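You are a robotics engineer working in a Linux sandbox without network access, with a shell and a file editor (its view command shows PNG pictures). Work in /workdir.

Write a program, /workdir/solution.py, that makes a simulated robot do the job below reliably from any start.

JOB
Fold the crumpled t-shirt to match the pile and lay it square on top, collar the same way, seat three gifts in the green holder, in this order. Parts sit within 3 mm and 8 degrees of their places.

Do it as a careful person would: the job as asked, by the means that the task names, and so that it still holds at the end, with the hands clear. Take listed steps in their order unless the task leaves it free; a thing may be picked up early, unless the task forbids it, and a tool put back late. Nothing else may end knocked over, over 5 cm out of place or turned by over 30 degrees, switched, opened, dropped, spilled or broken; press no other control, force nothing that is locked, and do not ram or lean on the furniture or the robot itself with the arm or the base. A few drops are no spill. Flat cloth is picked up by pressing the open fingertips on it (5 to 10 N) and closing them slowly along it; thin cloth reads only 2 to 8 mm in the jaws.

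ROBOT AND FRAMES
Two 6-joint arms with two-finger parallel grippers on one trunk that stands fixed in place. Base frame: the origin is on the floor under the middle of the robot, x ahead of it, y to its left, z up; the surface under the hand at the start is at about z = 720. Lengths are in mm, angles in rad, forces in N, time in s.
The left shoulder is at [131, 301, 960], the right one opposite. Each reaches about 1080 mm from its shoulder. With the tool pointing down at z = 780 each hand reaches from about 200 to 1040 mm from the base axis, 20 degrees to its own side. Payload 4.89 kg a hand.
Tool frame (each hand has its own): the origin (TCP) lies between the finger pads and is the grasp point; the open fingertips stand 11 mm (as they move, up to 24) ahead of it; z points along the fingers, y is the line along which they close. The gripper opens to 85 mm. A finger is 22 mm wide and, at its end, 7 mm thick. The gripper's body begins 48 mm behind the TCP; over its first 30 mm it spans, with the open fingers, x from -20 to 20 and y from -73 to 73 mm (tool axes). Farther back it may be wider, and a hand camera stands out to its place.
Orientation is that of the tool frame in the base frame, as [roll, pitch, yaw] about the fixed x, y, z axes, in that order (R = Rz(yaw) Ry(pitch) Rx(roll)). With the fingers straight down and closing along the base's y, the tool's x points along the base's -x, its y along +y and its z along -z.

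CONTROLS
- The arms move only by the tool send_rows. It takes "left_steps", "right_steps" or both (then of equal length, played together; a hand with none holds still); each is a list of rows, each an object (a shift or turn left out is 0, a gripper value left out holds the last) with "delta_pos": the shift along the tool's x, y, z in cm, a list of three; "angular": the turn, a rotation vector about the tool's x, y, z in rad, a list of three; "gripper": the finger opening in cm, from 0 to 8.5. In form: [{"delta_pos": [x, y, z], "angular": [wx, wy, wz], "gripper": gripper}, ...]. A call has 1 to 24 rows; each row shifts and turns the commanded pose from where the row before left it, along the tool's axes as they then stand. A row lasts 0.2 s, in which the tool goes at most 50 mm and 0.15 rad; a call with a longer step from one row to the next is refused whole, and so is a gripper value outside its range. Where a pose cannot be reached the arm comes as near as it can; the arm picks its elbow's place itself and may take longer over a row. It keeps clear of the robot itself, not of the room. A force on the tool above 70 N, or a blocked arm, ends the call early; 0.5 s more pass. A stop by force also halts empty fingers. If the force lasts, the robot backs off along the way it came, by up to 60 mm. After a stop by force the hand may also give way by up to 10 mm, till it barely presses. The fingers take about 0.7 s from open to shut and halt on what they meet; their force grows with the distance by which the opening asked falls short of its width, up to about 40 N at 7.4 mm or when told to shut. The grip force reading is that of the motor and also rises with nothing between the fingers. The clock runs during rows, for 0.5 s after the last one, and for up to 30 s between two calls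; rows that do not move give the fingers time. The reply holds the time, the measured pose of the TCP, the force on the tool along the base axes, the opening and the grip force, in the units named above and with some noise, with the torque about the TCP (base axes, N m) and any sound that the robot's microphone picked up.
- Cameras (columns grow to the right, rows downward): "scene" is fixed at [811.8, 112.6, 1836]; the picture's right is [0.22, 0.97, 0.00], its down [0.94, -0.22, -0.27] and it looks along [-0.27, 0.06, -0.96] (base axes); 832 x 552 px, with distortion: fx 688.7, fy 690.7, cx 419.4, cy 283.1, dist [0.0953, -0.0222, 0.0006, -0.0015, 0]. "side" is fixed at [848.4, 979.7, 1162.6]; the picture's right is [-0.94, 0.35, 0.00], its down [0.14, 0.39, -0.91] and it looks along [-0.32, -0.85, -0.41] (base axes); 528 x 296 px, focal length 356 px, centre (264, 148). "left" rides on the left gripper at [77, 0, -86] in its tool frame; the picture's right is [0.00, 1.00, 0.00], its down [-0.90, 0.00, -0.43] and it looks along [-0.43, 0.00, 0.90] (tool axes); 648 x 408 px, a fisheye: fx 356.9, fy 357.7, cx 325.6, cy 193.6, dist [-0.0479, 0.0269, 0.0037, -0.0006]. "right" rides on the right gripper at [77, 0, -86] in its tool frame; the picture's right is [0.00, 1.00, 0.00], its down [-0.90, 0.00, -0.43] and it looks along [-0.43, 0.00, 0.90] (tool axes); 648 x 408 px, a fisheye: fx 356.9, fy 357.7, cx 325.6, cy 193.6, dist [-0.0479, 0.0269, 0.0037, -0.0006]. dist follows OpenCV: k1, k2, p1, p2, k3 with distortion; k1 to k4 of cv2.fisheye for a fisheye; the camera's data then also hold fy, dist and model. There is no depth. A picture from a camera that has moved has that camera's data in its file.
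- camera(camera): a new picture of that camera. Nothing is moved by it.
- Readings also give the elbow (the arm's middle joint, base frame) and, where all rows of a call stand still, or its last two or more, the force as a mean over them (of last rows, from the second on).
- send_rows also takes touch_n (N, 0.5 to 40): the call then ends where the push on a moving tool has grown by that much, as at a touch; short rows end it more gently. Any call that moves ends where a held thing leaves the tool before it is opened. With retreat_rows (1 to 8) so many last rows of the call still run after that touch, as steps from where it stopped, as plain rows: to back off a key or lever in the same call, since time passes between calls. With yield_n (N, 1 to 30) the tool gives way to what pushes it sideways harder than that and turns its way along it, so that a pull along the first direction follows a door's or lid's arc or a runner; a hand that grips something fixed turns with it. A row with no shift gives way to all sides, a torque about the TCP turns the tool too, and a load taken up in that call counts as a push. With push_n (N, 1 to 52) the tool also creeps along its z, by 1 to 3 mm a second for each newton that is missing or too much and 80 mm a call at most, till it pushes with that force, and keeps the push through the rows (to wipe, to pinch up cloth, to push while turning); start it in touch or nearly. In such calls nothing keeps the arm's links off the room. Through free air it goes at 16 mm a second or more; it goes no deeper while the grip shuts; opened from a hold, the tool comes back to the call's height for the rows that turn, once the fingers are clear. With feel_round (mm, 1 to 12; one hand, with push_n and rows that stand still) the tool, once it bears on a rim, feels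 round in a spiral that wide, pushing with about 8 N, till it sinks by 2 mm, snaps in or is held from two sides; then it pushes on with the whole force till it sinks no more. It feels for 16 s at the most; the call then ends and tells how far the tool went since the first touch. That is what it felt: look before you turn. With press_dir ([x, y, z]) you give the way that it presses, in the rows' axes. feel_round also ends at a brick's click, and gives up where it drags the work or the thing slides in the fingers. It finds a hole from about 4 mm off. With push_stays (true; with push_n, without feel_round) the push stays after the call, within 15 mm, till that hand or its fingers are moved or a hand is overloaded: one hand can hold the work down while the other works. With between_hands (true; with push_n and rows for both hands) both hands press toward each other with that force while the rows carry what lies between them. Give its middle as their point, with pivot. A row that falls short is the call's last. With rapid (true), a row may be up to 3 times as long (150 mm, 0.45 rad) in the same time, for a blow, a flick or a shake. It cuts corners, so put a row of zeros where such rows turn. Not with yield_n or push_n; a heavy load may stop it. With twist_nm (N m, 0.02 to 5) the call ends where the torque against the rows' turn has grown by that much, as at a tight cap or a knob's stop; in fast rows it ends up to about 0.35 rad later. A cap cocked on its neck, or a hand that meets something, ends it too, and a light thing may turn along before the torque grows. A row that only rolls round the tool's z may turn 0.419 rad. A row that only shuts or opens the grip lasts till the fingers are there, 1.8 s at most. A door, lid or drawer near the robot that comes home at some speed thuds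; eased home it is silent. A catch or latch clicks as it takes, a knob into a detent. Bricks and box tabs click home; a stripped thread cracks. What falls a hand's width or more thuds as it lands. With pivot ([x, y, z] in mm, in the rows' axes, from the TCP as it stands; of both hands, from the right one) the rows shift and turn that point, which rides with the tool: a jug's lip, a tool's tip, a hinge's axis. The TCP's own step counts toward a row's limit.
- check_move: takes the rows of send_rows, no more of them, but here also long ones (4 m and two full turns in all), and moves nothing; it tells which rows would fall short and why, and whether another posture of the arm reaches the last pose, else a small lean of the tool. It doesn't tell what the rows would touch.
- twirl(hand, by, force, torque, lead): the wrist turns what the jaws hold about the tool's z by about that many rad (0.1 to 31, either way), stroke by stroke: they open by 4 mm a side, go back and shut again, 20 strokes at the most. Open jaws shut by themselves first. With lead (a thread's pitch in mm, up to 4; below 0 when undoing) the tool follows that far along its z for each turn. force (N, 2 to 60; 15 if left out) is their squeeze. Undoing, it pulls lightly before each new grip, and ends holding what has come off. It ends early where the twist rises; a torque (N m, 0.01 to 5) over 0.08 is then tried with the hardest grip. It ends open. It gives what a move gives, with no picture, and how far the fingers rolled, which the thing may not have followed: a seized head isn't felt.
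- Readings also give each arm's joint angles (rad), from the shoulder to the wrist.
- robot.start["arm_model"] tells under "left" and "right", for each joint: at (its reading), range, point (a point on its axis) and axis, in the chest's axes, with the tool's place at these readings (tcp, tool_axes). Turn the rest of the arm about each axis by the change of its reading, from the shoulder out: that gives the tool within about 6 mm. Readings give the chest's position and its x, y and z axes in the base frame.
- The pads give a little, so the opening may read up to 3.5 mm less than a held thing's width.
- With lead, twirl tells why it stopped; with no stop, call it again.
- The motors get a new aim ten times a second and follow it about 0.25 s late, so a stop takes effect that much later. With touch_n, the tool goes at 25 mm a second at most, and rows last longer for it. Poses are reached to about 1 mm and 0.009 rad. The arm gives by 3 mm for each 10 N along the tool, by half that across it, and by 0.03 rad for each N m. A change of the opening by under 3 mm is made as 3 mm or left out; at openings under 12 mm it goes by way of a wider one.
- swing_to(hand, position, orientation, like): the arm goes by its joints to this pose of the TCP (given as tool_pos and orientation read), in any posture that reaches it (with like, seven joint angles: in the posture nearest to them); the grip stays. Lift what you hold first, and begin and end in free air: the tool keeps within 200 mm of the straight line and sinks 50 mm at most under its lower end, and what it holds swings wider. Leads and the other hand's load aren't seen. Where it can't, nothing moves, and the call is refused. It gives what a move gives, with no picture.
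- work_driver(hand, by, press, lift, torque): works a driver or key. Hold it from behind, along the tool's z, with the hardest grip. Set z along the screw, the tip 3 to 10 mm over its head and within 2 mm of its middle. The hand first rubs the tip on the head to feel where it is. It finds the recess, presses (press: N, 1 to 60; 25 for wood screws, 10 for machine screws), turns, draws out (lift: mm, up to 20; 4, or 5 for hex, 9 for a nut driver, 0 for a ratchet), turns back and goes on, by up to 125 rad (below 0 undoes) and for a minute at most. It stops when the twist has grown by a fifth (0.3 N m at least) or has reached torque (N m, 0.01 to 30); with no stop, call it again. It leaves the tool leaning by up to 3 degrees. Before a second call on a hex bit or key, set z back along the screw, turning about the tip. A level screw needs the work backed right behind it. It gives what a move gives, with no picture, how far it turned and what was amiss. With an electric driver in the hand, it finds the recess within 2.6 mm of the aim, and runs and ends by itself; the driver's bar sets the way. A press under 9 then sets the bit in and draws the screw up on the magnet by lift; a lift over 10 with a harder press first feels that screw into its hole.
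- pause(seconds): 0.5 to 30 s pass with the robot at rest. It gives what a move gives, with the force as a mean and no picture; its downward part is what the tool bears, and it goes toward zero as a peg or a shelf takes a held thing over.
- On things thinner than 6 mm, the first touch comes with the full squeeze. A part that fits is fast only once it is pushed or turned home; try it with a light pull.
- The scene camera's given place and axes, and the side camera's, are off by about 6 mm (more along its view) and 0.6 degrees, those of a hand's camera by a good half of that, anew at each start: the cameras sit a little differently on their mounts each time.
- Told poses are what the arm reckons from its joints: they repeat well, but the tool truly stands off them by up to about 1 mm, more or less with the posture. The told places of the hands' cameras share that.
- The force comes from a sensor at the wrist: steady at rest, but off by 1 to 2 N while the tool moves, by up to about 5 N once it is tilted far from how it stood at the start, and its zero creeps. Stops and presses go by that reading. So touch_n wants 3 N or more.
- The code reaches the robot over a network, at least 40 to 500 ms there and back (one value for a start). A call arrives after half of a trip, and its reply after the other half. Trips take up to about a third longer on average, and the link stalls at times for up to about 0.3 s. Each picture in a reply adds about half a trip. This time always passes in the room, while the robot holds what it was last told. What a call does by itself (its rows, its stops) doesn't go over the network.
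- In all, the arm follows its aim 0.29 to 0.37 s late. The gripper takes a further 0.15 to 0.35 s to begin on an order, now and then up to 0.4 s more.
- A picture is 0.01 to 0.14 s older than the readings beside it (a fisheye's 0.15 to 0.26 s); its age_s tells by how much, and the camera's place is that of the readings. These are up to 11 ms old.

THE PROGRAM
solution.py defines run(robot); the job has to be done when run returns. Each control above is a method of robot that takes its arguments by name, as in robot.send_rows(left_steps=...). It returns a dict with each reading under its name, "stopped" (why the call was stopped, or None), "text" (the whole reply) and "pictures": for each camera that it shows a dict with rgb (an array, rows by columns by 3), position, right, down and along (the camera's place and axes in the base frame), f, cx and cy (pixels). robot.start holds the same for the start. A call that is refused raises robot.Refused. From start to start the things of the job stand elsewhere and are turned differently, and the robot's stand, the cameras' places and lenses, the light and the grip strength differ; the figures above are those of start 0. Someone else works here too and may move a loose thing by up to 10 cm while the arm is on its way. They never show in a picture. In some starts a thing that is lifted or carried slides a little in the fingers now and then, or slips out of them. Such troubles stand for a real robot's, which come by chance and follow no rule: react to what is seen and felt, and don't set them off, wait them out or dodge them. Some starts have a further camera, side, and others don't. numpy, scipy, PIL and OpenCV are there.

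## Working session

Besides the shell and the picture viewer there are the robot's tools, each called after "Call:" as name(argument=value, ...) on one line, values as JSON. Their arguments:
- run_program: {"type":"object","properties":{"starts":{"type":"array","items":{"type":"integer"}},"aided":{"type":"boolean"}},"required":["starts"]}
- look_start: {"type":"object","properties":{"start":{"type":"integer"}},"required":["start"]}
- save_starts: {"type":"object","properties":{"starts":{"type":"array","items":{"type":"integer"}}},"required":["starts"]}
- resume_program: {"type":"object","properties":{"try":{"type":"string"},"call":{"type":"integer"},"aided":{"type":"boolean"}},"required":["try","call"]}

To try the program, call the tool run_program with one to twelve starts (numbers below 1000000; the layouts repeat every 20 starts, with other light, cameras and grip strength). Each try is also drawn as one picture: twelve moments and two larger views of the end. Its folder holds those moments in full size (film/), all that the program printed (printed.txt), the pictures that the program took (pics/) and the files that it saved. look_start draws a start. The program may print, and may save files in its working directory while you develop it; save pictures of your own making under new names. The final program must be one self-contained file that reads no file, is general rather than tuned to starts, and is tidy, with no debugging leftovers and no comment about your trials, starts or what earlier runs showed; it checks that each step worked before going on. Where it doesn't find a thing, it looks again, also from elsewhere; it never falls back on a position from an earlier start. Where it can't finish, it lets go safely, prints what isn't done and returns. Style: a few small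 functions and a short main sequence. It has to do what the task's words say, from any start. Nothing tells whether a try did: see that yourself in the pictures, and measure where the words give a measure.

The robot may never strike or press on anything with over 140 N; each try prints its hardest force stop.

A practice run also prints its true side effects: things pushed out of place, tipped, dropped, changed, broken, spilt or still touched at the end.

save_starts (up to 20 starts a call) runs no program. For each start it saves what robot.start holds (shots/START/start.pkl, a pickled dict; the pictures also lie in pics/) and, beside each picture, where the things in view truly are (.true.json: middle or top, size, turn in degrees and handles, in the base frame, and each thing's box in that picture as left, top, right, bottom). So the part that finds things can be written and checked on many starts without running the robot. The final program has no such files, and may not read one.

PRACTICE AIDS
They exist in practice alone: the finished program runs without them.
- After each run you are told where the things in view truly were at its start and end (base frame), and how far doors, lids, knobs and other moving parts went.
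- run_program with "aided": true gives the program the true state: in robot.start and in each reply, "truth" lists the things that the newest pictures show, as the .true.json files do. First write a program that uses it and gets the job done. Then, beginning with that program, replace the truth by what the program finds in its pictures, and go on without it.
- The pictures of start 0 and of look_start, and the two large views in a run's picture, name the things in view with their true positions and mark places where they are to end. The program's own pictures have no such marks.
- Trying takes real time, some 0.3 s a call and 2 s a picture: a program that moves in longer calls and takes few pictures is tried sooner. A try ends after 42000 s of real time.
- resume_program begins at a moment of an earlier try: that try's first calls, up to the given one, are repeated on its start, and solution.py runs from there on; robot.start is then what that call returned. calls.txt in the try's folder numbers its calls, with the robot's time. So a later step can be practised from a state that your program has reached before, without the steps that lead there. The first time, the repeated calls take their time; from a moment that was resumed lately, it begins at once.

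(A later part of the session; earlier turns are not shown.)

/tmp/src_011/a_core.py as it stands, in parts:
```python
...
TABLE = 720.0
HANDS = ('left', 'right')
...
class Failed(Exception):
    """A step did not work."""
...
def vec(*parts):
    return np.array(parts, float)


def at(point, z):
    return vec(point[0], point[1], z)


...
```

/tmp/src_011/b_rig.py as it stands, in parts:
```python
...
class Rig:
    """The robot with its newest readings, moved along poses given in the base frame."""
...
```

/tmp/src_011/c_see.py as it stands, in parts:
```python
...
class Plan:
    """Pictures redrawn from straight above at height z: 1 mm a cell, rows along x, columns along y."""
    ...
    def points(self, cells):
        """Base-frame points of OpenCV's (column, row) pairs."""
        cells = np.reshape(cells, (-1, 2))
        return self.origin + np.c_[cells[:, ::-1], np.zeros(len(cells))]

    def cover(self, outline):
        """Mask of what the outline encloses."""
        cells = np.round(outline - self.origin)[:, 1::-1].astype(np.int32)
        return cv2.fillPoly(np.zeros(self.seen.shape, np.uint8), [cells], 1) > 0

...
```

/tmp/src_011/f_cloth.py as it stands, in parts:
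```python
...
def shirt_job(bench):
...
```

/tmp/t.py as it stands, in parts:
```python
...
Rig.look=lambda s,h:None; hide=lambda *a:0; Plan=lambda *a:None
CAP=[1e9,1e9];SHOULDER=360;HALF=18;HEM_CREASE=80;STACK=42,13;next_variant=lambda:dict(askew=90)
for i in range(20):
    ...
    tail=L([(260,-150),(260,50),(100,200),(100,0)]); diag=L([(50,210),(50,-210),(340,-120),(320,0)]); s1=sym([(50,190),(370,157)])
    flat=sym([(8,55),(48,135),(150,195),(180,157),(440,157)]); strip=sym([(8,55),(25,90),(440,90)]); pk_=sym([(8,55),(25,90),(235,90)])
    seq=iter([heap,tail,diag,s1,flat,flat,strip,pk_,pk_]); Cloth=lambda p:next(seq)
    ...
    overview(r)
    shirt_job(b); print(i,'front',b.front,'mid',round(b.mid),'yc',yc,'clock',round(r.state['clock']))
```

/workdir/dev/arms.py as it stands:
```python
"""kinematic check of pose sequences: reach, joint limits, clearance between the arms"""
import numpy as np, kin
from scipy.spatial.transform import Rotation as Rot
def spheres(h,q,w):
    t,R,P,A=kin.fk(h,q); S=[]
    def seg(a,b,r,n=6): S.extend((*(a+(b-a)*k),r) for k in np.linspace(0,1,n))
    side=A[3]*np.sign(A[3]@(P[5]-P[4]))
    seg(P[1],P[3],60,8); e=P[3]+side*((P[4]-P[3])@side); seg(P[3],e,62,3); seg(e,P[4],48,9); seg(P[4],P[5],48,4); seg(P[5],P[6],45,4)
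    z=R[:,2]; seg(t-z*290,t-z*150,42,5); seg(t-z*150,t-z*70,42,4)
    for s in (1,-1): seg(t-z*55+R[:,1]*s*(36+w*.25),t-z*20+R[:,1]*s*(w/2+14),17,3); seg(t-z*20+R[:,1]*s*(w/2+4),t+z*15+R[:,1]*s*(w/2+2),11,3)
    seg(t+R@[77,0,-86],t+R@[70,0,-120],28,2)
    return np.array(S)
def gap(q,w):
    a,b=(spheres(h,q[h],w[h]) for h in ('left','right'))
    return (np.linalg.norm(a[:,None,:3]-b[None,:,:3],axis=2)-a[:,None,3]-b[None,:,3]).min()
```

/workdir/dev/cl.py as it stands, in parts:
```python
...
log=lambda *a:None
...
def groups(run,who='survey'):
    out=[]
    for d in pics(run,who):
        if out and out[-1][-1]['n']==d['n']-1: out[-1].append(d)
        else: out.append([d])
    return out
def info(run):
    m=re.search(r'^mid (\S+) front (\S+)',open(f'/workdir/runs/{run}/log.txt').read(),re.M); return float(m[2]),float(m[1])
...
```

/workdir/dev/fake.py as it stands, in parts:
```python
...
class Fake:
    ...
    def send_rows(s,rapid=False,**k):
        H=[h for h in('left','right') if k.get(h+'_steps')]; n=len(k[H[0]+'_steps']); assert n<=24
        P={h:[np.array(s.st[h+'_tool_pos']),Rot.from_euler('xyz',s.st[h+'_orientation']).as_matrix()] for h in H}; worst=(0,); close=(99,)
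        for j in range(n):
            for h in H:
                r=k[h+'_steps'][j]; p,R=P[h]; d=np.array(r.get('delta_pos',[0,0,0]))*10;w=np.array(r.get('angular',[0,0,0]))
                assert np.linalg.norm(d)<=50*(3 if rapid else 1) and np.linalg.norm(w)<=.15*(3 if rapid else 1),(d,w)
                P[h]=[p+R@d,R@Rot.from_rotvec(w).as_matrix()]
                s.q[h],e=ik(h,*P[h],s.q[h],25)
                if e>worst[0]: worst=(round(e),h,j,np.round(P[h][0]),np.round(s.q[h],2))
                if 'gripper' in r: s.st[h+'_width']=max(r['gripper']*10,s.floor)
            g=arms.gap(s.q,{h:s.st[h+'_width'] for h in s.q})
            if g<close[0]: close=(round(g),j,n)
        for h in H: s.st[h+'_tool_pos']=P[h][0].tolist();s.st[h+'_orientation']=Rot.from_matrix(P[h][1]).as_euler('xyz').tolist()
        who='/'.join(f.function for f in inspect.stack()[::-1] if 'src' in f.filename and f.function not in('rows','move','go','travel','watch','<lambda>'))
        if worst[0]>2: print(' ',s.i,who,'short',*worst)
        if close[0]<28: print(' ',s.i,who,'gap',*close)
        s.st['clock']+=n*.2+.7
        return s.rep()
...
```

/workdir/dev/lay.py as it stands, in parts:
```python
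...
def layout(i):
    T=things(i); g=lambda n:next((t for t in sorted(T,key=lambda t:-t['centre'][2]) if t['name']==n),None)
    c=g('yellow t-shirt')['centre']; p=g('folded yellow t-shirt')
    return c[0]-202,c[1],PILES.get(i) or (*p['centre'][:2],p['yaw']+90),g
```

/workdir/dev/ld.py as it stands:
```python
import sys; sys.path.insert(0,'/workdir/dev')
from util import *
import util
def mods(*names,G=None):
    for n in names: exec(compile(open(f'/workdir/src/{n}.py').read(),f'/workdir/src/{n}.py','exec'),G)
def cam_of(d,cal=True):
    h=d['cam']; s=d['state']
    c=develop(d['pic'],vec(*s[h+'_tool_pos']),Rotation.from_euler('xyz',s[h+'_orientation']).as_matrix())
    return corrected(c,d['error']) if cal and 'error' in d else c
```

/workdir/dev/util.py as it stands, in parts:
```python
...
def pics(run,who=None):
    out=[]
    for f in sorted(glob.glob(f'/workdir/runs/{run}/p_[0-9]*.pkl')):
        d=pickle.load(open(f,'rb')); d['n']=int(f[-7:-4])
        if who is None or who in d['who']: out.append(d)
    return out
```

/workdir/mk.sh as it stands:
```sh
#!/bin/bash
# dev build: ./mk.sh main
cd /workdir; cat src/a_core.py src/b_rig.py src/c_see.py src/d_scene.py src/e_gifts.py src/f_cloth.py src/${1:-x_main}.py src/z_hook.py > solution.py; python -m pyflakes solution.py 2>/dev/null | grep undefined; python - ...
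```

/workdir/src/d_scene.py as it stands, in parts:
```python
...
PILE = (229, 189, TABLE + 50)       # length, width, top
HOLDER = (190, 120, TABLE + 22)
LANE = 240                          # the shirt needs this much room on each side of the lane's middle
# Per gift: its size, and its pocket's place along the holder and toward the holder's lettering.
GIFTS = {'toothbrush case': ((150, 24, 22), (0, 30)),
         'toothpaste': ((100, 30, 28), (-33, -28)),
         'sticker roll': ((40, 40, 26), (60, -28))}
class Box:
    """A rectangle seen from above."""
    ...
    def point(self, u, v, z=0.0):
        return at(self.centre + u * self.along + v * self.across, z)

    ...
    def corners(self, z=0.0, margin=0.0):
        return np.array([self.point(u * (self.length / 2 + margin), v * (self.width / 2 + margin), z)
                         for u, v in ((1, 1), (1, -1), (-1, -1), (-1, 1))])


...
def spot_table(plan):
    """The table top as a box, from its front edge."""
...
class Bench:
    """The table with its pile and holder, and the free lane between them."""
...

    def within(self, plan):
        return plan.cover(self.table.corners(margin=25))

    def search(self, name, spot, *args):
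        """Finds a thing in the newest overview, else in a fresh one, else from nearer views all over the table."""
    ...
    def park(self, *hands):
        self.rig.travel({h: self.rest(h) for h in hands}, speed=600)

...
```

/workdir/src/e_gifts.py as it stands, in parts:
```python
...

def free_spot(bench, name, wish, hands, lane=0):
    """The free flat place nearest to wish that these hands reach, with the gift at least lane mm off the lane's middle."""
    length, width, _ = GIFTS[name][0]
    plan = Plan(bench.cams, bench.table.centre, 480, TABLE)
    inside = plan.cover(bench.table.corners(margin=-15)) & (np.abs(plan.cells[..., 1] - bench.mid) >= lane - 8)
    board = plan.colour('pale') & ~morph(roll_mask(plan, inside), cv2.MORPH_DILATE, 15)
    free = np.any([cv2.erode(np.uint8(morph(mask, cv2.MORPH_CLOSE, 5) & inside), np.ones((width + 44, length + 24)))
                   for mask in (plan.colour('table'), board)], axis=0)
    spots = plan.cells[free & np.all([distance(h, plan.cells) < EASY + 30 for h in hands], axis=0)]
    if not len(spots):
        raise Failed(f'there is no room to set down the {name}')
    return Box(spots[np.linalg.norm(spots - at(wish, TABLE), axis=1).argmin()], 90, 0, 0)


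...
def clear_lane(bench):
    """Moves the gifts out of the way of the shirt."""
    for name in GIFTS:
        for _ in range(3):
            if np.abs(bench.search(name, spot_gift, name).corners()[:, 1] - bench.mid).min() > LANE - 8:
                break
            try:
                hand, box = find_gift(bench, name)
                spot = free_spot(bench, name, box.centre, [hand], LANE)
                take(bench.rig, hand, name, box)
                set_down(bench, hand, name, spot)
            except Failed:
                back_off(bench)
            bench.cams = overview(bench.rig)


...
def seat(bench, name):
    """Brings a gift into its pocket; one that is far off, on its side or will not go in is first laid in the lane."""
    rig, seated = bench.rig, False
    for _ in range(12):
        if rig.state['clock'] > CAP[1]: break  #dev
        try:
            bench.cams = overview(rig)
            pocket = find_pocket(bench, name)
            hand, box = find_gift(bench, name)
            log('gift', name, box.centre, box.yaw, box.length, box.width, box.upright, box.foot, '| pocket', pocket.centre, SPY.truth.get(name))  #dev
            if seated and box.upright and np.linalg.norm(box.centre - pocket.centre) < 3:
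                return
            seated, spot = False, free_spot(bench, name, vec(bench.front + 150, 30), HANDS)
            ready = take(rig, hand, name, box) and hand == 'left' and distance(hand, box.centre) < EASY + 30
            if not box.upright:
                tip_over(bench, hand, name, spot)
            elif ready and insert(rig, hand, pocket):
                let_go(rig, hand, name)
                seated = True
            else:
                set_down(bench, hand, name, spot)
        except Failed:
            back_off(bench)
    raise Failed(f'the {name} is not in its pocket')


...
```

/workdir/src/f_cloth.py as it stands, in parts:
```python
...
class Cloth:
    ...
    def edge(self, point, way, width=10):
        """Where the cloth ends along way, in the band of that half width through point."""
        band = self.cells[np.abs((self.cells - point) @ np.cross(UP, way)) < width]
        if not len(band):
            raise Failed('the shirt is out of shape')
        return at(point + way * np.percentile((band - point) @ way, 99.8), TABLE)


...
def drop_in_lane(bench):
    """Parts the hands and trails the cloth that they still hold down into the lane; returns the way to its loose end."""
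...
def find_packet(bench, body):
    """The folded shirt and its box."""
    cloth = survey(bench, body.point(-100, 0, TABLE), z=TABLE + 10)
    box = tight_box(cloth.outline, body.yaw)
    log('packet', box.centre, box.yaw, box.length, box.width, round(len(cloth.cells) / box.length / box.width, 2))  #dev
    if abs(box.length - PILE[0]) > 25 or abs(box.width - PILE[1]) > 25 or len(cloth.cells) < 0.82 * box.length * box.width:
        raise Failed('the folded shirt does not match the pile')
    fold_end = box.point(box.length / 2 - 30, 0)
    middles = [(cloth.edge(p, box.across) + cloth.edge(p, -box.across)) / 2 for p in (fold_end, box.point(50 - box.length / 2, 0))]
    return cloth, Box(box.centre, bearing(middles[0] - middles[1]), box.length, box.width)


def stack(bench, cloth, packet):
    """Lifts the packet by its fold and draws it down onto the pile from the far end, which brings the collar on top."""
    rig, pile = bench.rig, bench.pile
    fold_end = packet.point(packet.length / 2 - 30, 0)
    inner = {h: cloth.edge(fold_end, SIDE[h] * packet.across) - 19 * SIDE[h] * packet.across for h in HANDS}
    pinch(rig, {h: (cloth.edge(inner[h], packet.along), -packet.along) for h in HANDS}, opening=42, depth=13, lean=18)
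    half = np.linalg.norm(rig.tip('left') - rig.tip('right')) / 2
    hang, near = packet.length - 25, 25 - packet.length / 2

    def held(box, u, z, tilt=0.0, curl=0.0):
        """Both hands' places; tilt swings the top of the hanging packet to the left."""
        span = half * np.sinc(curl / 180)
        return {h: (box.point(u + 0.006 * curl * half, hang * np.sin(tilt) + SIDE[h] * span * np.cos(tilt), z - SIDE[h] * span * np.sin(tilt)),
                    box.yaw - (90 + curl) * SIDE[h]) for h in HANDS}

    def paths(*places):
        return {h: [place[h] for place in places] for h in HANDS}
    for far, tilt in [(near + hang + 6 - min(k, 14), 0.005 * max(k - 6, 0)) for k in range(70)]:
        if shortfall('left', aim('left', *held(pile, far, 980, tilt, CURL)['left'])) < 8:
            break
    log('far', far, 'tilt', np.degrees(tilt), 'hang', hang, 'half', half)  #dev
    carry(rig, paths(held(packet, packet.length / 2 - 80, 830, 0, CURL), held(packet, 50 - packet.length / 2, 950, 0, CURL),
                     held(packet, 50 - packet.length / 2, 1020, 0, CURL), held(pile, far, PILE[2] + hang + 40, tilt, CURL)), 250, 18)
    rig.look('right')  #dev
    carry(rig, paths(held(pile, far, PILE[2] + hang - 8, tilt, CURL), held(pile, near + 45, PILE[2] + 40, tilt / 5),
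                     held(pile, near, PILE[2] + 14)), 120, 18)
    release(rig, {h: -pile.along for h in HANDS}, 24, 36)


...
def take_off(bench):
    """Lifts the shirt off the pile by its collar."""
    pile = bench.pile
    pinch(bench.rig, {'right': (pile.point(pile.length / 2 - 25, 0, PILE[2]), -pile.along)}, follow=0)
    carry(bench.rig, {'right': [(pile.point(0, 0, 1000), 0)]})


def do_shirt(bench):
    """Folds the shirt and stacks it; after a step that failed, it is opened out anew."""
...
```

```bash
cd /workdir; python - <<'E'
p='src/f_cloth.py'; s=open(p).read()
a=s.index("    fold_end = box.point(box.length / 2 - 30, 0)\n    middles"); b=s.index("def stack(")
s=s[:a]+"    return cloth, box\n\n\n"+s[b:]
open(p,'w').write(s)
s=open('/tmp/t.py').read()
s=s.replace('CAP=[1e9,1e9];SHOULDER=360;HALF=18;HEM_CREASE=80;STACK=42,13;next_variant=lambda:dict(askew=90)','CAP=[1e9,1e9];HALF=24;HEM_CREASE=70;CURL=int(sys.argv[1])\nlies_neatly=lambda b:True\nFailed.__init__=lambda s,m:print("FAILED",m)')
s=s.replace('strip=sym([(8,55),(25,90),(440,90)]); pk_=sym([(8,55),(25,90),(235,90)])','strip=sym([(8,55),(25,90),(440,66)]); pk_=sym([(8,55),(25,90),(235,80)])').replace('shirt_job(b)','do_shirt(b); take_off(b); drop_in_lane(b)')
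open('dev/dry.py','w').write(s)
s=open('dev/fake.py').read()
s=s.replace("s.st[h+'_width']=max(r['gripper']*10,s.floor)","s.st[h+'_width']=max(r['gripper']*10,s.floor); s.st[h+'_grasp_force']=40")
open('dev/fake.py','w').write(s)
E
(timeout 560 python dev/dry.py 20 > /tmp/d1.txt 2>&1 &  timeout 560 python dev/dry.py -20 > /tmp/d2.txt 2>&1; wait); cut -c1-170 /tmp/d1.txt | head -50; echo; grep -v '^far' /tmp/d2.txt | cut -c1-170 | head -20
```

```text
far 120 tilt 0 hang 202 half 63 0 front 525.0 mid 124 yc 106.0 clock 171
far 120 tilt 0 hang 202 half 63   1 take_off/pinch short 581 right 11 [ 747. -416.  853.] [-0.19  0.61  0.    1.53  2.15  1.57 -3.05]
  1 take_off/pinch short 579 right 0 [ 773. -416.  826.] [-0.18  0.7   0.    1.46  2.16  1.57 -3.05]
  1 take_off/pinch short 579 right 0 [ 773. -416.  797.] [-0.18  0.74  0.    1.47  2.21  1.57 -3.05]
  1 take_off/carry short 928 right 10 [ 712. -421.  972.] [-0.21  0.41  0.    1.51  1.93  1.57 -3.05]
1 front 425.0 mid -66 yc -94.0 clock 172
far 120 tilt 0 hang 202 half 63   2 take_off/pinch gap -2 6 15
2 front 475.0 mid 14 yc -45.0 clock 171
far 120 tilt 0 hang 202 half 63 3 front 475.0 mid 47 yc 6.0 clock 170
far 120 tilt 0 hang 202 half 63   4 take_off/pinch short 559 right 11 [ 858. -312.  853.] [-0.03  0.88  0.    1.05  1.93  1.57 -3.05]
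  4 take_off/pinch short 558 right 0 [ 884. -308.  826.] [-0.03  0.97  0.    0.94  1.91  1.57 -3.05]
  4 take_off/pinch short 558 right 0 [ 884. -308.  797.] [-0.03  1.    0.    0.96  1.96  1.57 -3.05]
  4 take_off/carry short 912 right 10 [ 819. -320.  986.] [-0.04  0.68  0.    1.05  1.74  1.57 -3.05]
4 front 525.0 mid 40 yc 6.0 clock 171
far 120 tilt 0 hang 202 half 63 5 front 425.0 mid 130 yc 106.0 clock 171
far 120 tilt 0 hang 202 half 63   6 take_off/pinch short 575 right 11 [ 897. -239.  853.] [ 0.06  1.02  0.    0.77  1.79  1.57 -3.05]
  6 take_off/pinch short 573 right 5 [ 923. -233.  797.] [ 0.06  1.16  0.    0.64  1.8   1.57 -3.05]
  6 take_off/pinch short 573 right 5 [ 923. -233.  797.] [ 0.06  1.16  0.    0.64  1.8   1.57 -3.05]
  6 take_off/carry short 923 right 10 [ 854. -256. 1003.] [ 0.04  0.81  0.    0.78  1.6   1.57 -3.05]
6 front 525.0 mid 78 yc 5.0 clock 171
far 106 tilt 11 hang 202 half 63   7 take_off/pinch gap 10 7 15
7 front 525.0 mid -3 yc -45.0 clock 171
far 120 tilt 0 hang 202 half 63   8 take_off/pinch gap -17 6 15
8 front 525.0 mid 13 yc -45.0 clock 171
far 120 tilt 0 hang 202 half 63 9 front 475.0 mid 6 yc -45.0 clock 170
far 120 tilt 0 hang 202 half 63 10 front 475.0 mid 145 yc 105.0 clock 170
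far 106 tilt 18 hang 202 half 63   11 take_off/pinch short 563 right 11 [ 841. -443.  853.] [-0.2   0.82  0.    1.16  1.98  1.57 -3.05]
  11 take_off/pinch short 561 right 5 [ 867. -444.  797.] [-0.2   0.94  0.    1.08  2.02  1.57 -3.05]
  11 take_off/pinch short 561 right 5 [ 867. -444.  797.] [-0.2   0.94  0.    1.08  2.02  1.57 -3.05]
  11 take_off/carry short 933 right 11 [ 805. -445.  975.] [-0.21  0.63  0.    1.16  1.79  1.57 -3.05]
11 front 525.0 mid -81 yc -95.0 clock 172
far 120 tilt 0 hang 202 half 63 12 front 525.0 mid 131 yc 106.0 clock 171
far 120 tilt 0 hang 202 half 63   13 take_off/pinch gap -8 6 15
13 front 525.0 mid 68 yc 5.0 clock 171
far 120 tilt 0 hang 202 half 63 14 front 475.0 mid 163 yc 105.0 clock 170
far 120 tilt 0 hang 202 half 63   15 take_off/pinch gap 2 7 15
15 front 525.0 mid 40 yc 5.0 clock 171
far 108 tilt 1 hang 202 half 63   16 take_off/pinch gap -3 6 15
16 front 425.0 mid -80 yc -95.0 clock 173
far 106 tilt 18 hang 202 half 63 17 front 425.0 mid -84 yc -95.0 clock 171
far 120 tilt 0 hang 202 half 63 18 front 525.0 mid 80 yc 55.0 clock 171
far 106 tilt 8 hang 202 half 63   19 take_off/pinch gap 8 7 15
19 front 525.0 mid -29 yc -95.0 clock 171

  1 take_off/pinch short 579 right 0 [ 773. -416.  826.] [-0.18  0.7   0.    1.46  2.16  1.57 -3.05]
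  1 take_off/pinch short 579 right 0 [ 773. -416.  797.] [-0.18  0.74  0.    1.47  2.21  1.57 -3.05]
  1 take_off/carry short 928 right 10 [ 712. -421.  972.] [-0.21  0.41  0.    1.51  1.93  1.57 -3.05]
1 front 425.0 mid -66 yc -94.0 clock 172
2 front 475.0 mid 14 yc -45.0 clock 171
  4 take_off/pinch short 558 right 0 [ 884. -308.  826.] [-0.03  0.97  0.    0.94  1.91  1.57 -3.05]
  4 take_off/pinch short 558 right 0 [ 884. -308.  797.] [-0.03  1.    0.    0.96  1.96  1.57 -3.05]
  4 take_off/carry short 912 right 10 [ 819. -320.  986.] [-0.04  0.68  0.    1.05  1.74  1.57 -3.05]
4 front 525.0 mid 40 yc 6.0 clock 171
  6 take_off/pinch short 573 right 5 [ 923. -233.  797.] [ 0.06  1.16  0.    0.64  1.8   1.57 -3.05]
  6 take_off/pinch short 573 right 5 [ 923. -233.  797.] [ 0.06  1.16  0.    0.64  1.8   1.57 -3.05]
  6 take_off/carry short 923 right 10 [ 854. -256. 1003.] [ 0.04  0.81  0.    0.78  1.6   1.57 -3.05]
6 front 525.0 mid 78 yc 5.0 clock 171
7 front 525.0 mid -3 yc -45.0 clock 171
8 front 525.0 mid 13 yc -45.0 clock 171
  11 take_off/pinch short 561 right 5 [ 867. -444.  797.] [-0.2   0.94  0.    1.08  2.02  1.57 -3.05]
  11 take_off/pinch short 561 right 5 [ 867. -444.  797.] [-0.2   0.94  0.    1.08  2.02  1.57 -3.05]
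  11 take_off/carry short 933 right 11 [ 805. -445.  975.] [-0.21  0.63  0.    1.16  1.79  1.57 -3.05]
11 front 525.0 mid -81 yc -95.0 clock 172
13 front 525.0 mid 68 yc 5.0 clock 171
```

```bash
cd /workdir; python - <<'E'
p='src/f_cloth.py'; s=open(p).read()
s=s.replace("(pile.point(pile.length / 2 - 25, 0, PILE[2]), -pile.along)}, follow=0)","(pile.point(pile.length / 2 - 60, 0, PILE[2]), pile.across)}, follow=0)")
open(p,'w').write(s)
E
cat > src/x_main.py <<'E'


PLAN = {140: (72, 0), 141: (72, 20), 143: (72, -20), 146: (66, 0), 151: (72, 0), 154: (72, 20), 157: (72, -20), 142: (66, 20),
        159: (72, 0), 147: (72, -20), 153: (72, 20), 148: (66, -20)}


def run(robot):
    global CAP, HEM_CREASE, HALF, CURL
    HALF = 24
    HEM_CREASE, CURL = PLAN[SPY.number]
    rig = Rig(robot)
    CAP = [1e9, 1e9]
    bench = Bench(rig)
    log('mid', bench.mid, 'front', bench.front, 'pile', bench.pile.centre, bench.pile.yaw, 'plan', PLAN[SPY.number])
    clear_lane(bench)
    CAP[0] = rig.state['clock'] + 230
    try:
        do_shirt(bench)
    except Failed as e:
        print(e)
    CAP[1] = rig.state['clock'] + 420
    for name in GIFTS:
        try:
            seat(bench, name)
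        except Failed as e:
            print(e)
    bench.park(*HANDS)
E
./mk.sh; timeout 500 python dev/dry.py 0 2>&1 | grep 'short\|gap\|FAIL\|Error' | cut -c1-150 | head
cat > /tmp/g.py <<'E'
exec(open('/workdir/dev/cl.py').read())
# free_spot on saved overviews
for s in (120,121,122,123,126,133,134,138,131):
    run=f'011_start{s}'; f,m=info(run); b=Bench.__new__(Bench); ds=pics(run)
    err={d['cam']:d['error'] for d in ds[-8:]}
    b.cams=[cam_of({**d,'error':err.get(d['cam'],d['error'])}) for d in ds[:2]]; b.table=spot_table(Plan(b.cams, vec(750, 0), 620, TABLE)); b.front=f; b.mid=m
    g=lay.layout(s%20)[3]; o=[]
    for n in GIFTS:
        c=np.array(g(n)['centre'],float); h='left' if c[1]>m else 'right'
        try: o.append(np.round(free_spot(b,n,c,[h],LANE).centre[:2]))
        except Failed as e: o.append(None)
    last=[g for g in groups(run,'overview')][-1]; b.cams=[cam_of(d) for d in last]
    print(s,f,m,*o,'stage',free_spot(b,'toothbrush case',vec(f+150,30),HANDS).centre[:2])
E
python /tmp/g.py
```

```text
far 120 tilt 0 hang 202 half 63   1 take_off/pinch gap 6 4 10
far 120 tilt 0 hang 202 half 63   2 take_off/pinch gap 9 4 10
far 120 tilt 0 hang 202 half 63   4 take_off/pinch gap 15 4 10
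far 120 tilt 0 hang 202 half 63   6 take_off/pinch gap 9 4 10
far 120 tilt 0 hang 202 half 63   8 take_off/pinch gap -7 4 10
far 120 tilt 0 hang 202 half 63   13 take_off/pinch gap 3 4 10
far 120 tilt 0 hang 202 half 63   15 take_off/pinch gap 19 4 10
far 114 tilt 0 hang 202 half 63   16 take_off/pinch gap 8 4 10
far 120 tilt 0 hang 202 half 63   18 take_off/pinch gap 26 4 10
far 106 tilt 6 hang 202 half 63   19 take_off/pinch gap 25 3 10
120 536.0 124.1 [648. 460.] [662. 500.] [ 652. -305.] stage [686.  13.]
121 436.0 -65.8 [826. 254.] [607. 236.] [ 515. -392.] stage [586.  30.]Traceback (most recent call last):
  File "/tmp/g.py", line 13, in <module>
    print(s,f,m,*o,'stage',free_spot(b,'toothbrush case',vec(f+150,30),HANDS).centre[:2])
                           ~~~~~~~~~^^^^^^^^^^^^^^^^^^^^^^^^^^^^^^^^^^^^^^^^^
  File "/workdir/src/e_gifts.py", line 87, in free_spot
    raise Failed(f'there is no room to set down the {name}')
Failed: there is no room to set down the toothbrush case
```

```bash
cd /workdir; python - <<'E'
p='src/e_gifts.py'; s=open(p).read()
s=s.replace('''    if not len(spots):
        raise Failed(f'there is no room to set down the {name}')
    return Box(spots[np.linalg.norm(spots - at(wish, TABLE), axis=1).argmin()], 90, 0, 0)''','''    return Box(spots[np.linalg.norm(spots - at(wish, TABLE), axis=1).argmin()], 90, 0, 0) if len(spots) else None''')
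s=s.replace('''[hand], LANE)
''','''[hand], LANE)
                if not spot:
                    break
''')
s=s.replace("vec(bench.front + 150, 30), HANDS)\n","vec(bench.front + 150, 30), HANDS) or box\n")
open(p,'w').write(s)
E
./mk.sh; sed -i "s/free_spot(b,'toothbrush case',vec(f+150,30),HANDS).centre\[:2\]/getattr(free_spot(b,'toothbrush case',vec(f+150,30),HANDS),'centre',None)/; s/except Failed as e/except AttributeError/" /tmp/g.py; python /tmp/g.py
```

```text
120 536.0 124.1 [648. 460.] [662. 500.] [ 652. -305.] stage [686.  13.   0.]
121 436.0 -65.8 [826. 254.] [607. 236.] [ 515. -392.] stage [586.  30.   0.]
122 485.0 15.6 None [629. 310.] [ 593. -333.] stage None
123 487.0 48.0 [587. 367.] [594. 372.] [ 552. -404.] stage [622. -76.   0.]
126 533.0 80.9 None [645. 375.] [ 603. -379.] stage [649. -91.   0.]
133 533.0 72.7 None [931. 392.] [ 646. -348.] stage [ 653. -102.    0.]
134 485.0 162.8 [ 651. -156.] [883. 472.] [ 594. -286.] stage None
138 535.0 79.0 [635. 407.] [649. 422.] [ 653. -269.] stage [685.  30.   0.]
131 535.0 -78.6 [624. 278.] [647. 248.] [ 620. -369.] stage [677. 255.   0.]
```

```bash
cd /workdir; python - <<'E'
p='src/e_gifts.py'; s=open(p).read()
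s=s.replace('''def free_spot(bench, name, wish, hands, lane=0):
    """The free flat place nearest to wish that these hands reach, with the gift at least lane mm off the lane's middle."""''','''def free_spot(bench, name, wish, hands, aside=False):
    """The free flat place nearest to wish that these hands reach; aside keeps it out of the lane, on the side of wish."""''')
s=s.replace('''    inside = plan.cover(bench.table.corners(margin=-15)) & (np.abs(plan.cells[..., 1] - bench.mid) >= lane - 8)
''','''    inside = plan.cover(bench.table.corners(margin=-8))
    if aside:
        inside &= ~bench.in_lane(plan.cells) & ((plan.cells[..., 1] > bench.mid) == (wish[1] > bench.mid))
''')
s=s.replace("np.ones((width + 44, length + 24))","np.ones((width + 44, length + 16))")
s=s.replace("if np.abs(bench.search(name, spot_gift, name).corners()[:, 1] - bench.mid).min() > LANE - 8:","if not bench.in_lane(bench.search(name, spot_gift, name).corners()).any():")
s=s.replace("[hand], LANE)","[hand], aside=True)")
open(p,'w').write(s)
p='src/d_scene.py'; s=open(p).read()
s=s.replace('''LANE = 240                          # the shirt needs this much room on each side of the lane's middle
''','')
s=s.replace('''    def within(self, plan):''','''    def in_lane(self, points):
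        """Which points lie where the shirt needs room; its sleeves need more, near the front edge."""
        return np.abs(points[..., 1] - self.mid) < np.where(points[..., 0] < self.front + 280, 232, 185)

    def within(self, plan):''')
open(p,'w').write(s)
E
./mk.sh; sed -i "s/,LANE)/,True)/" /tmp/g.py; python /tmp/g.py; grep -n LANE src/*.py
```

```text
120 536.0 124.1 [648. 456.] [662. 502.] [ 652. -309.] stage [686.  17.   0.]
121 436.0 -65.8 [826. 244.] [607. 240.] [ 515. -388.] stage [586.  30.   0.]
122 485.0 15.6 [626. 331.] [629. 306.] [ 591. -331.] stage None
123 487.0 48.0 [587. 363.] [594. 372.] [ 552. -400.] stage [622. -72.   0.]
126 533.0 80.9 [928. 386.] [645. 372.] [ 689. -315.] stage [649. -87.   0.]
133 533.0 72.7 [928. 347.] [931. 392.] [ 648. -357.] stage [653. -98.   0.]
134 485.0 162.8 [880. 484.] [883. 472.] [ 594. -282.] stage None
138 535.0 79.0 [635. 403.] [649. 422.] [ 652. -265.] stage [685.  30.   0.]
131 535.0 -78.6 [624. 284.] [647. 252.] [ 614. -365.] stage [682. 251.   0.]
```

Call:
run_program(starts=[140,141,143,146,151,154,157,142,159,147,153,148], aided=true)

```text
start 140: the program ran to its end; ended at 432 s after 222 calls; force stops 0; side effects: none; picture: runs/012_start140/film.png
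truly, at the start (base frame, mm): yellow t-shirt middle [757.0, 105.0, 742.0], its own corners (two of the hem, then the upper outer ends) [[706.0, 82.0, 723.0], [761.0, 111.0, 722.0], [790.0, 44.0, 721.0], [713.0, 221.0, 721.0]], the middle of its top edge [803.0, 141.0, 722.0], 22% lying open; toothbrush case middle [598.0, 380.0, 739.0], turned 86.0 degrees; toothpaste middle [723.0, 502.0, 742.0], turned 99.0 degrees; sticker roll middle [590.0, -321.0, 738.0], turned 52.0 degrees; gift board middle [740.0, 472.0, 724.0], turned -90.0 degrees; gift holder middle [820.0, 472.0, 735.0], turned -90.0 degrees
truly, at the end (base frame, mm): yellow t-shirt middle [803.0, -239.0, 784.0], its own corners (two of the hem, then the upper outer ends) [[876.0, -225.0, 777.0], [871.0, -291.0, 775.0], [848.0, -310.0, 791.0], [869.0, -191.0, 781.0]], the middle of its top edge [922.0, -237.0, 771.0], 27% lying open; toothbrush case middle [849.0, 472.0, 744.0], turned 90.0 degrees; toothpaste middle [791.0, 505.0, 747.0], turned 90.0 degrees; sticker roll middle [791.0, 412.0, 746.0], turned 46.0 degrees; gift board middle [740.0, 472.0, 724.0], turned -90.0 degrees; gift holder middle [820.0, 472.0, 735.0], turned -90.0 degrees
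truly, parts that move: sliding glass door slides from 0 (shut) to 1150 (open) mm: 1150 at the start, 1150 to 1150 on the way, 1150 at the end

start 141: the program ran to its end; ended at 518 s after 272 calls; force stops 0; side effects: none; picture: runs/012_start141/film.png
truly, at the start (base frame, mm): yellow t-shirt middle [657.0, -95.0, 742.0], its own corners (two of the hem, then the upper outer ends) [[606.0, -118.0, 723.0], [661.0, -89.0, 722.0], [689.0, -156.0, 721.0], [613.0, 21.0, 721.0]], the middle of its top edge [702.0, -59.0, 722.0], 22% lying open; toothbrush case middle [494.0, 244.0, 739.0], turned -91.0 degrees; toothpaste middle [588.0, 321.0, 742.0], turned 13.0 degrees; sticker roll middle [489.0, -342.0, 741.0], turned -156.0 degrees; gift board middle [640.0, 272.0, 724.0], turned -90.0 degrees; gift holder middle [720.0, 272.0, 735.0], turned -90.0 degrees; folded yellow t-shirt middle [694.0, -423.0, 759.0], turned -85.0 degrees; t-shirt board middle [646.0, -423.0, 724.0], turned -86.0 degrees; folded yellow t-shirt middle [694.0, -416.0, 738.0], turned -87.0 degrees
truly, at the end (base frame, mm): yellow t-shirt middle [685.0, -433.0, 783.0], its own corners (two of the hem, then the upper outer ends) [[754.0, -403.0, 774.0], [760.0, -474.0, 772.0], [763.0, -488.0, 773.0], [749.0, -389.0, 779.0]], the middle of its top edge [807.0, -424.0, 771.0], 29% lying open; toothbrush case middle [750.0, 273.0, 744.0], turned -90.0 degrees; toothpaste middle [693.0, 306.0, 747.0], turned -90.0 degrees; sticker roll middle [693.0, 212.0, 746.0], turned 112.0 degrees; folded yellow t-shirt middle [694.0, -423.0, 759.0], turned -85.0 degrees; t-shirt board middle [646.0, -423.0, 724.0], turned -86.0 degrees; folded yellow t-shirt middle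 [694.0, -416.0, 738.0], turned -87.0 degrees
truly, parts that move: sliding glass door slides from 0 (shut) to 1150 (open) mm: 1150 at the start, 1150 to 1150 on the way, 1150 at the end
the shirt does not lie neatly folded on its pile

start 143: the program ran to its end; ended at 443 s after 253 calls; force stops 0; side effects: none; picture: runs/012_start143/film.png
truly, at the start (base frame, mm): yellow t-shirt middle [707.0, 5.0, 742.0], its own corners (two of the hem, then the upper outer ends) [[656.0, -18.0, 723.0], [711.0, 11.0, 722.0], [740.0, -56.0, 721.0], [663.0, 121.0, 721.0]], the middle of its top edge [753.0, 41.0, 722.0], 22% lying open; toothbrush case middle [520.0, 326.0, 736.0], turned -110.0 degrees; toothpaste middle [645.0, 372.0, 742.0], turned -90.0 degrees; sticker roll middle [602.0, -353.0, 741.0], turned 119.0 degrees; gift board middle [690.0, 372.0, 724.0], turned -90.0 degrees; t-shirt board middle [765.0, -290.0, 724.0], turned -89.0 degrees; folded yellow t-shirt middle [813.0, -292.0, 759.0], turned -88.0 degrees; folded yellow t-shirt middle [811.0, -288.0, 738.0], turned -91.0 degrees; gift holder middle [770.0, 372.0, 735.0], turned -90.0 degrees
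truly, at the end (base frame, mm): yellow t-shirt middle [803.0, -291.0, 784.0], its own corners (two of the hem, then the upper outer ends) [[864.0, -269.0, 774.0], [851.0, -306.0, 780.0], [868.0, -316.0, 777.0], [865.0, -246.0, 781.0]], the middle of its top edge [925.0, -288.0, 771.0], 27% lying open; toothbrush case middle [799.0, 371.0, 744.0], turned -90.0 degrees; toothpaste middle [741.0, 405.0, 747.0], turned -90.0 degrees; sticker roll middle [741.0, 311.0, 746.0], turned 113.0 degrees; gift board middle [690.0, 372.0, 724.0], turned -90.0 degrees
truly, parts that move: sliding glass door slides from 0 (shut) to 1150 (open) mm: 1150 at the start, 1150 to 1150 on the way, 1150 at the end

start 146: the program ran to its end; ended at 695 s after 368 calls; force stops 0; side effects: none; picture: runs/012_start146/film.png
truly, at the start (base frame, mm): yellow t-shirt middle [757.0, 5.0, 742.0], its own corners (two of the hem, then the upper outer ends) [[706.0, -18.0, 723.0], [761.0, 11.0, 722.0], [790.0, -56.0, 721.0], [713.0, 121.0, 721.0]], the middle of its top edge [803.0, 41.0, 722.0], 22% lying open; toothbrush case middle [606.0, 458.0, 739.0], turned -177.0 degrees; toothpaste middle [695.0, 372.0, 742.0], turned -90.0 degrees; sticker roll middle [670.0, -379.0, 741.0], turned 75.0 degrees; gift board middle [740.0, 372.0, 724.0], turned -90.0 degrees; t-shirt board middle [800.0, -269.0, 724.0], turned -73.0 degrees; gift holder middle [820.0, 372.0, 735.0], turned -90.0 degrees; folded yellow t-shirt middle [847.0, -258.0, 759.0], turned -72.0 degrees; folded yellow t-shirt middle [845.0, -251.0, 738.0], turned -74.0 degrees
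truly, at the end (base frame, mm): yellow t-shirt middle [838.0, -267.0, 784.0], its own corners (two of the hem, then the upper outer ends) [[878.0, -241.0, 777.0], [917.0, -312.0, 779.0], [910.0, -263.0, 773.0], [879.0, -212.0, 770.0]], the middle of its top edge [950.0, -222.0, 771.0], 30% lying open; toothbrush case middle [850.0, 373.0, 744.0], turned 95.0 degrees; toothpaste middle [790.0, 400.0, 747.0], turned -85.0 degrees; sticker roll middle [799.0, 308.0, 746.0], turned 80.0 degrees; gift board middle [741.0, 362.0, 724.0], turned -85.0 degrees
truly, parts that move: sliding glass door slides from 0 (shut) to 1150 (open) mm: 1150 at the start, 1150 to 1150 on the way, 1150 at the end

start 151: the program ran to its end; ended at 890 s after 433 calls; force stops 0; side effects: none; picture: runs/012_start151/film.png
truly, at the start (base frame, mm): yellow t-shirt middle [757.0, -95.0, 742.0], its own corners (two of the hem, then the upper outer ends) [[706.0, -118.0, 723.0], [761.0, -89.0, 722.0], [789.0, -156.0, 721.0], [713.0, 21.0, 721.0]], the middle of its top edge [802.0, -59.0, 722.0], 22% lying open; toothbrush case middle [562.0, 295.0, 732.0], turned -93.0 degrees; toothpaste middle [695.0, 272.0, 742.0], turned -90.0 degrees; sticker roll middle [553.0, -352.0, 737.0], turned 41.0 degrees; gift board middle [740.0, 272.0, 724.0], turned -90.0 degrees
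truly, at the end (base frame, mm): yellow t-shirt middle [778.0, -433.0, 785.0], its own corners (two of the hem, then the upper outer ends) [[846.0, -396.0, 782.0], [840.0, -463.0, 778.0], [831.0, -444.0, 781.0], [805.0, -385.0, 789.0]], the middle of its top edge [900.0, -422.0, 771.0], 27% lying open; toothbrush case middle [579.0, 294.0, 732.0], turned -90.0 degrees; toothpaste middle [793.0, 305.0, 747.0], turned -90.0 degrees; sticker roll middle [744.0, 136.0, 733.0], turned 82.0 degrees; folded yellow t-shirt middle [788.0, -445.0, 759.0], turned -89.0 degrees; t-shirt board middle [740.0, -442.0, 724.0], turned -90.0 degrees; folded yellow t-shirt middle [786.0, -442.0, 738.0], turned -91.0 degrees
truly, parts that move: sliding glass door slides from 0 (shut) to 1150 (open) mm: 1150 at the start, 1150 to 1150 on the way, 1150 at the end
the toothbrush case is not in its pocket
the sticker roll is not in its pocket

start 154: the program ran to its end; ended at 538 s after 278 calls; force stops 0; side effects: none; picture: runs/012_start154/film.png
truly, at the start (base frame, mm): yellow t-shirt middle [707.0, 105.0, 742.0], its own corners (two of the hem, then the upper outer ends) [[656.0, 82.0, 723.0], [711.0, 111.0, 722.0], [740.0, 44.0, 721.0], [663.0, 221.0, 721.0]], the middle of its top edge [753.0, 141.0, 722.0], 22% lying open; toothbrush case middle [541.0, 488.0, 739.0], turned 134.0 degrees; toothpaste middle [645.0, 472.0, 742.0], turned -90.0 degrees; sticker roll middle [596.0, -223.0, 741.0], turned 21.0 degrees; gift board middle [690.0, 472.0, 724.0], turned -90.0 degrees; gift holder middle [770.0, 472.0, 735.0], turned -90.0 degrees; t-shirt board middle [759.0, -152.0, 724.0], turned -92.0 degrees; folded yellow t-shirt middle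 [806.0, -157.0, 759.0], turned -91.0 degrees; folded yellow t-shirt middle [805.0, -155.0, 738.0], turned -94.0 degrees
truly, at the end (base frame, mm): yellow t-shirt middle [795.0, -154.0, 783.0], its own corners (two of the hem, then the upper outer ends) [[857.0, -128.0, 776.0], [870.0, -205.0, 774.0], [867.0, -197.0, 784.0], [866.0, -103.0, 777.0]], the middle of its top edge [915.0, -157.0, 771.0], 28% lying open; toothbrush case middle [800.0, 471.0, 744.0], turned 90.0 degrees; toothpaste middle [742.0, 505.0, 747.0], turned -90.0 degrees; sticker roll middle [741.0, 411.0, 746.0], turned -69.0 degrees; gift board middle [690.0, 472.0, 724.0], turned -90.0 degrees
truly, parts that move: sliding glass door slides from 0 (shut) to 1150 (open) mm: 1150 at the start, 1150 to 1150 on the way, 1150 at the end
the shirt does not lie neatly folded on its pile

start 157: the program ran to its end; ended at 513 s after 264 calls; force stops 0; side effects: none; picture: runs/012_start157/film.png
truly, at the start (base frame, mm): yellow t-shirt middle [657.0, -95.0, 742.0], its own corners (two of the hem, then the upper outer ends) [[606.0, -118.0, 723.0], [661.0, -89.0, 722.0], [689.0, -156.0, 721.0], [613.0, 21.0, 721.0]], the middle of its top edge [702.0, -59.0, 722.0], 22% lying open; toothbrush case middle [530.0, 272.0, 739.0], turned -90.0 degrees; toothpaste middle [595.0, 272.0, 742.0], turned -90.0 degrees; sticker roll middle [563.0, -315.0, 737.0], turned -159.0 degrees; gift board middle [640.0, 272.0, 724.0], turned -90.0 degrees; gift holder middle [720.0, 272.0, 735.0], turned -90.0 degrees
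truly, at the end (base frame, mm): yellow t-shirt middle [750.0, -442.0, 785.0], its own corners (two of the hem, then the upper outer ends) [[828.0, -408.0, 775.0], [818.0, -457.0, 774.0], [799.0, -486.0, 781.0], [816.0, -385.0, 780.0]], the middle of its top edge [867.0, -461.0, 773.0], 27% lying open; toothbrush case middle [750.0, 271.0, 744.0], turned -89.0 degrees; toothpaste middle [691.0, 303.0, 747.0], turned -89.0 degrees; sticker roll middle [692.0, 209.0, 746.0], turned -131.0 degrees
truly, parts that move: sliding glass door slides from 0 (shut) to 1150 (open) mm: 1150 at the start, 1150 to 1150 on the way, 1150 at the end

start 142: the program ran to its end; ended at 374 s after 202 calls; force stops 0; side effects: none; picture: runs/012_start142/film.png
truly, at the start (base frame, mm): yellow t-shirt middle [707.0, -45.0, 742.0], its own corners (two of the hem, then the upper outer ends) [[656.0, -68.0, 723.0], [711.0, -39.0, 722.0], [740.0, -106.0, 721.0], [663.0, 71.0, 721.0]], the middle of its top edge [752.0, -9.0, 722.0], 22% lying open; toothbrush case middle [580.0, 322.0, 739.0], turned -90.0 degrees; toothpaste middle [513.0, 248.0, 734.0], turned -99.0 degrees; sticker roll middle [540.0, -294.0, 741.0], turned -86.0 degrees; gift board middle [690.0, 322.0, 724.0], turned -90.0 degrees; gift holder middle [770.0, 322.0, 735.0], turned -90.0 degrees; folded yellow t-shirt middle [765.0, -328.0, 759.0], turned -77.0 degrees; folded yellow t-shirt middle [764.0, -318.0, 738.0], turned -80.0 degrees; t-shirt board middle [718.0, -334.0, 724.0], turned -78.0 degrees
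truly, at the end (base frame, mm): yellow t-shirt middle [754.0, -332.0, 785.0], its own corners (two of the hem, then the upper outer ends) [[801.0, -314.0, 785.0], [833.0, -347.0, 777.0], [822.0, -365.0, 782.0], [822.0, -300.0, 770.0]], the middle of its top edge [866.0, -316.0, 772.0], 28% lying open; toothbrush case middle [800.0, 320.0, 744.0], turned -86.0 degrees; toothpaste middle [740.0, 350.0, 747.0], turned -86.0 degrees; sticker roll middle [746.0, 256.0, 746.0], turned -172.0 degrees; gift board middle [690.0, 313.0, 724.0], turned -86.0 degrees
truly, parts that move: sliding glass door slides from 0 (shut) to 1150 (open) mm: 1150 at the start, 1150 to 1150 on the way, 1150 at the end

start 159: the program ran to its end; ended at 474 s after 238 calls; force stops 0; side effects: none; picture: runs/012_start159/film.png
truly, at the start (base frame, mm): yellow t-shirt middle [757.0, -95.0, 742.0], its own corners (two of the hem, then the upper outer ends) [[706.0, -118.0, 723.0], [761.0, -89.0, 722.0], [789.0, -156.0, 721.0], [713.0, 21.0, 721.0]], the middle of its top edge [802.0, -59.0, 722.0], 22% lying open; toothbrush case middle [596.0, 292.0, 739.0], turned -47.0 degrees; toothpaste middle [695.0, 272.0, 742.0], turned -90.0 degrees; sticker roll middle [642.0, -380.0, 741.0], turned 49.0 degrees; gift board middle [740.0, 272.0, 724.0], turned -90.0 degrees; gift holder middle [820.0, 272.0, 735.0], turned -90.0 degrees
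truly, at the end (base frame, mm): yellow t-shirt middle [742.0, -28.0, 724.0], its own corners (two of the hem, then the upper outer ends) [[974.0, -177.0, 722.0], [969.0, 125.0, 731.0], [610.0, 183.0, 740.0], [605.0, -205.0, 727.0]], the middle of its top edge [538.0, -32.0, 722.0], 93% lying open; toothbrush case middle [858.0, 272.0, 744.0], turned -88.0 degrees; toothpaste middle [798.0, 303.0, 747.0], turned -88.0 degrees; sticker roll middle [802.0, 211.0, 746.0], turned 48.0 degrees
the shirt does not lie neatly folded on its pile

start 147: the program ran to its end; ended at 406 s after 225 calls; force stops 0; side effects: none; picture: runs/012_start147/film.png
truly, at the start (base frame, mm): yellow t-shirt middle [757.0, -45.0, 742.0], its own corners (two of the hem, then the upper outer ends) [[706.0, -68.0, 723.0], [761.0, -39.0, 722.0], [790.0, -106.0, 721.0], [713.0, 71.0, 721.0]], the middle of its top edge [802.0, -9.0, 722.0], 22% lying open; toothbrush case middle [603.0, 328.0, 739.0], turned 108.0 degrees; toothpaste middle [695.0, 322.0, 742.0], turned -90.0 degrees; sticker roll middle [635.0, -287.0, 741.0], turned -2.0 degrees; gift board middle [740.0, 322.0, 724.0], turned -90.0 degrees; gift holder middle [820.0, 322.0, 735.0], turned -90.0 degrees; t-shirt board middle [806.0, -361.0, 724.0], turned -81.0 degrees
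truly, at the end (base frame, mm): yellow t-shirt middle [842.0, -356.0, 785.0], its own corners (two of the hem, then the upper outer ends) [[899.0, -306.0, 779.0], [895.0, -381.0, 775.0], [908.0, -369.0, 777.0], [887.0, -298.0, 790.0]], the middle of its top edge [964.0, -328.0, 771.0], 28% lying open; toothbrush case middle [852.0, 321.0, 744.0], turned 91.0 degrees; toothpaste middle [794.0, 353.0, 747.0], turned -88.0 degrees; sticker roll middle [795.0, 260.0, 746.0], turned -2.0 degrees; gift board middle [743.0, 318.0, 724.0], turned -89.0 degrees
truly, parts that move: sliding glass door slides from 0 (shut) to 1150 (open) mm: 1150 at the start, 1150 to 1150 on the way, 1150 at the end

start 153: the program ran to its end; ended at 438 s after 203 calls; force stops 0; side effects: none; picture: runs/012_start153/film.png
truly, at the start (base frame, mm): yellow t-shirt middle [757.0, 5.0, 742.0], its own corners (two of the hem, then the upper outer ends) [[706.0, -18.0, 723.0], [761.0, 11.0, 722.0], [790.0, -56.0, 721.0], [713.0, 121.0, 721.0]], the middle of its top edge [803.0, 41.0, 722.0], 22% lying open; toothbrush case middle [583.0, 347.0, 738.0], turned -116.0 degrees; toothpaste middle [708.0, 392.0, 742.0], turned -70.0 degrees; sticker roll middle [633.0, -420.0, 741.0], turned 32.0 degrees; gift board middle [740.0, 372.0, 724.0], turned -90.0 degrees; gift holder middle [820.0, 372.0, 735.0], turned -90.0 degrees; folded yellow t-shirt middle [801.0, -281.0, 759.0], turned -70.0 degrees; t-shirt board middle [754.0, -294.0, 724.0], turned -71.0 degrees; folded yellow t-shirt middle [798.0, -277.0, 738.0], turned -72.0 degrees
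truly, at the end (base frame, mm): yellow t-shirt middle [791.0, -284.0, 784.0], its own corners (two of the hem, then the upper outer ends) [[842.0, -237.0, 774.0], [871.0, -324.0, 780.0], [888.0, -325.0, 773.0], [836.0, -227.0, 777.0]], the middle of its top edge [900.0, -234.0, 771.0], 29% lying open; toothbrush case middle [850.0, 372.0, 744.0], turned -90.0 degrees; toothpaste middle [792.0, 405.0, 747.0], turned -90.0 degrees; sticker roll middle [793.0, 312.0, 746.0], turned 35.0 degrees; gift board middle [740.0, 371.0, 724.0], turned -90.0 degrees
truly, parts that move: sliding glass door slides from 0 (shut) to 1150 (open) mm: 1150 at the start, 1150 to 1150 on the way, 1150 at the end

start 148: the program ran to its end; ended at 394 s after 211 calls; force stops 0; side effects: none; picture: runs/012_start148/film.png
truly, at the start (base frame, mm): yellow t-shirt middle [757.0, -45.0, 742.0], its own corners (two of the hem, then the upper outer ends) [[706.0, -68.0, 723.0], [761.0, -39.0, 722.0], [790.0, -106.0, 721.0], [713.0, 71.0, 721.0]], the middle of its top edge [802.0, -9.0, 722.0], 22% lying open; toothbrush case middle [573.0, 293.0, 736.0], turned -81.0 degrees; toothpaste middle [665.0, 330.0, 742.0], turned -109.0 degrees; sticker roll middle [605.0, -307.0, 741.0], turned 170.0 degrees; folded yellow t-shirt middle [826.0, -340.0, 759.0], turned -70.0 degrees; folded yellow t-shirt middle [823.0, -335.0, 738.0], turned -73.0 degrees; t-shirt board middle [779.0, -353.0, 724.0], turned -71.0 degrees; gift board middle [740.0, 322.0, 724.0], turned -90.0 degrees; gift holder middle [820.0, 322.0, 735.0], turned -90.0 degrees
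truly, at the end (base frame, mm): yellow t-shirt middle [814.0, -347.0, 786.0], its own corners (two of the hem, then the upper outer ends) [[864.0, -307.0, 779.0], [883.0, -344.0, 785.0], [880.0, -410.0, 771.0], [866.0, -297.0, 775.0]], the middle of its top edge [921.0, -302.0, 771.0], 28% lying open; toothbrush case middle [852.0, 317.0, 744.0], turned -84.0 degrees; toothpaste middle [790.0, 344.0, 747.0], turned -84.0 degrees; sticker roll middle [800.0, 252.0, 746.0], turned 175.0 degrees; gift board middle [742.0, 306.0, 724.0], turned -84.0 degrees
truly, parts that move: sliding glass door slides from 0 (shut) to 1150 (open) mm: 1150 at the start, 1150 to 1150 on the way, 1150 at the end
```

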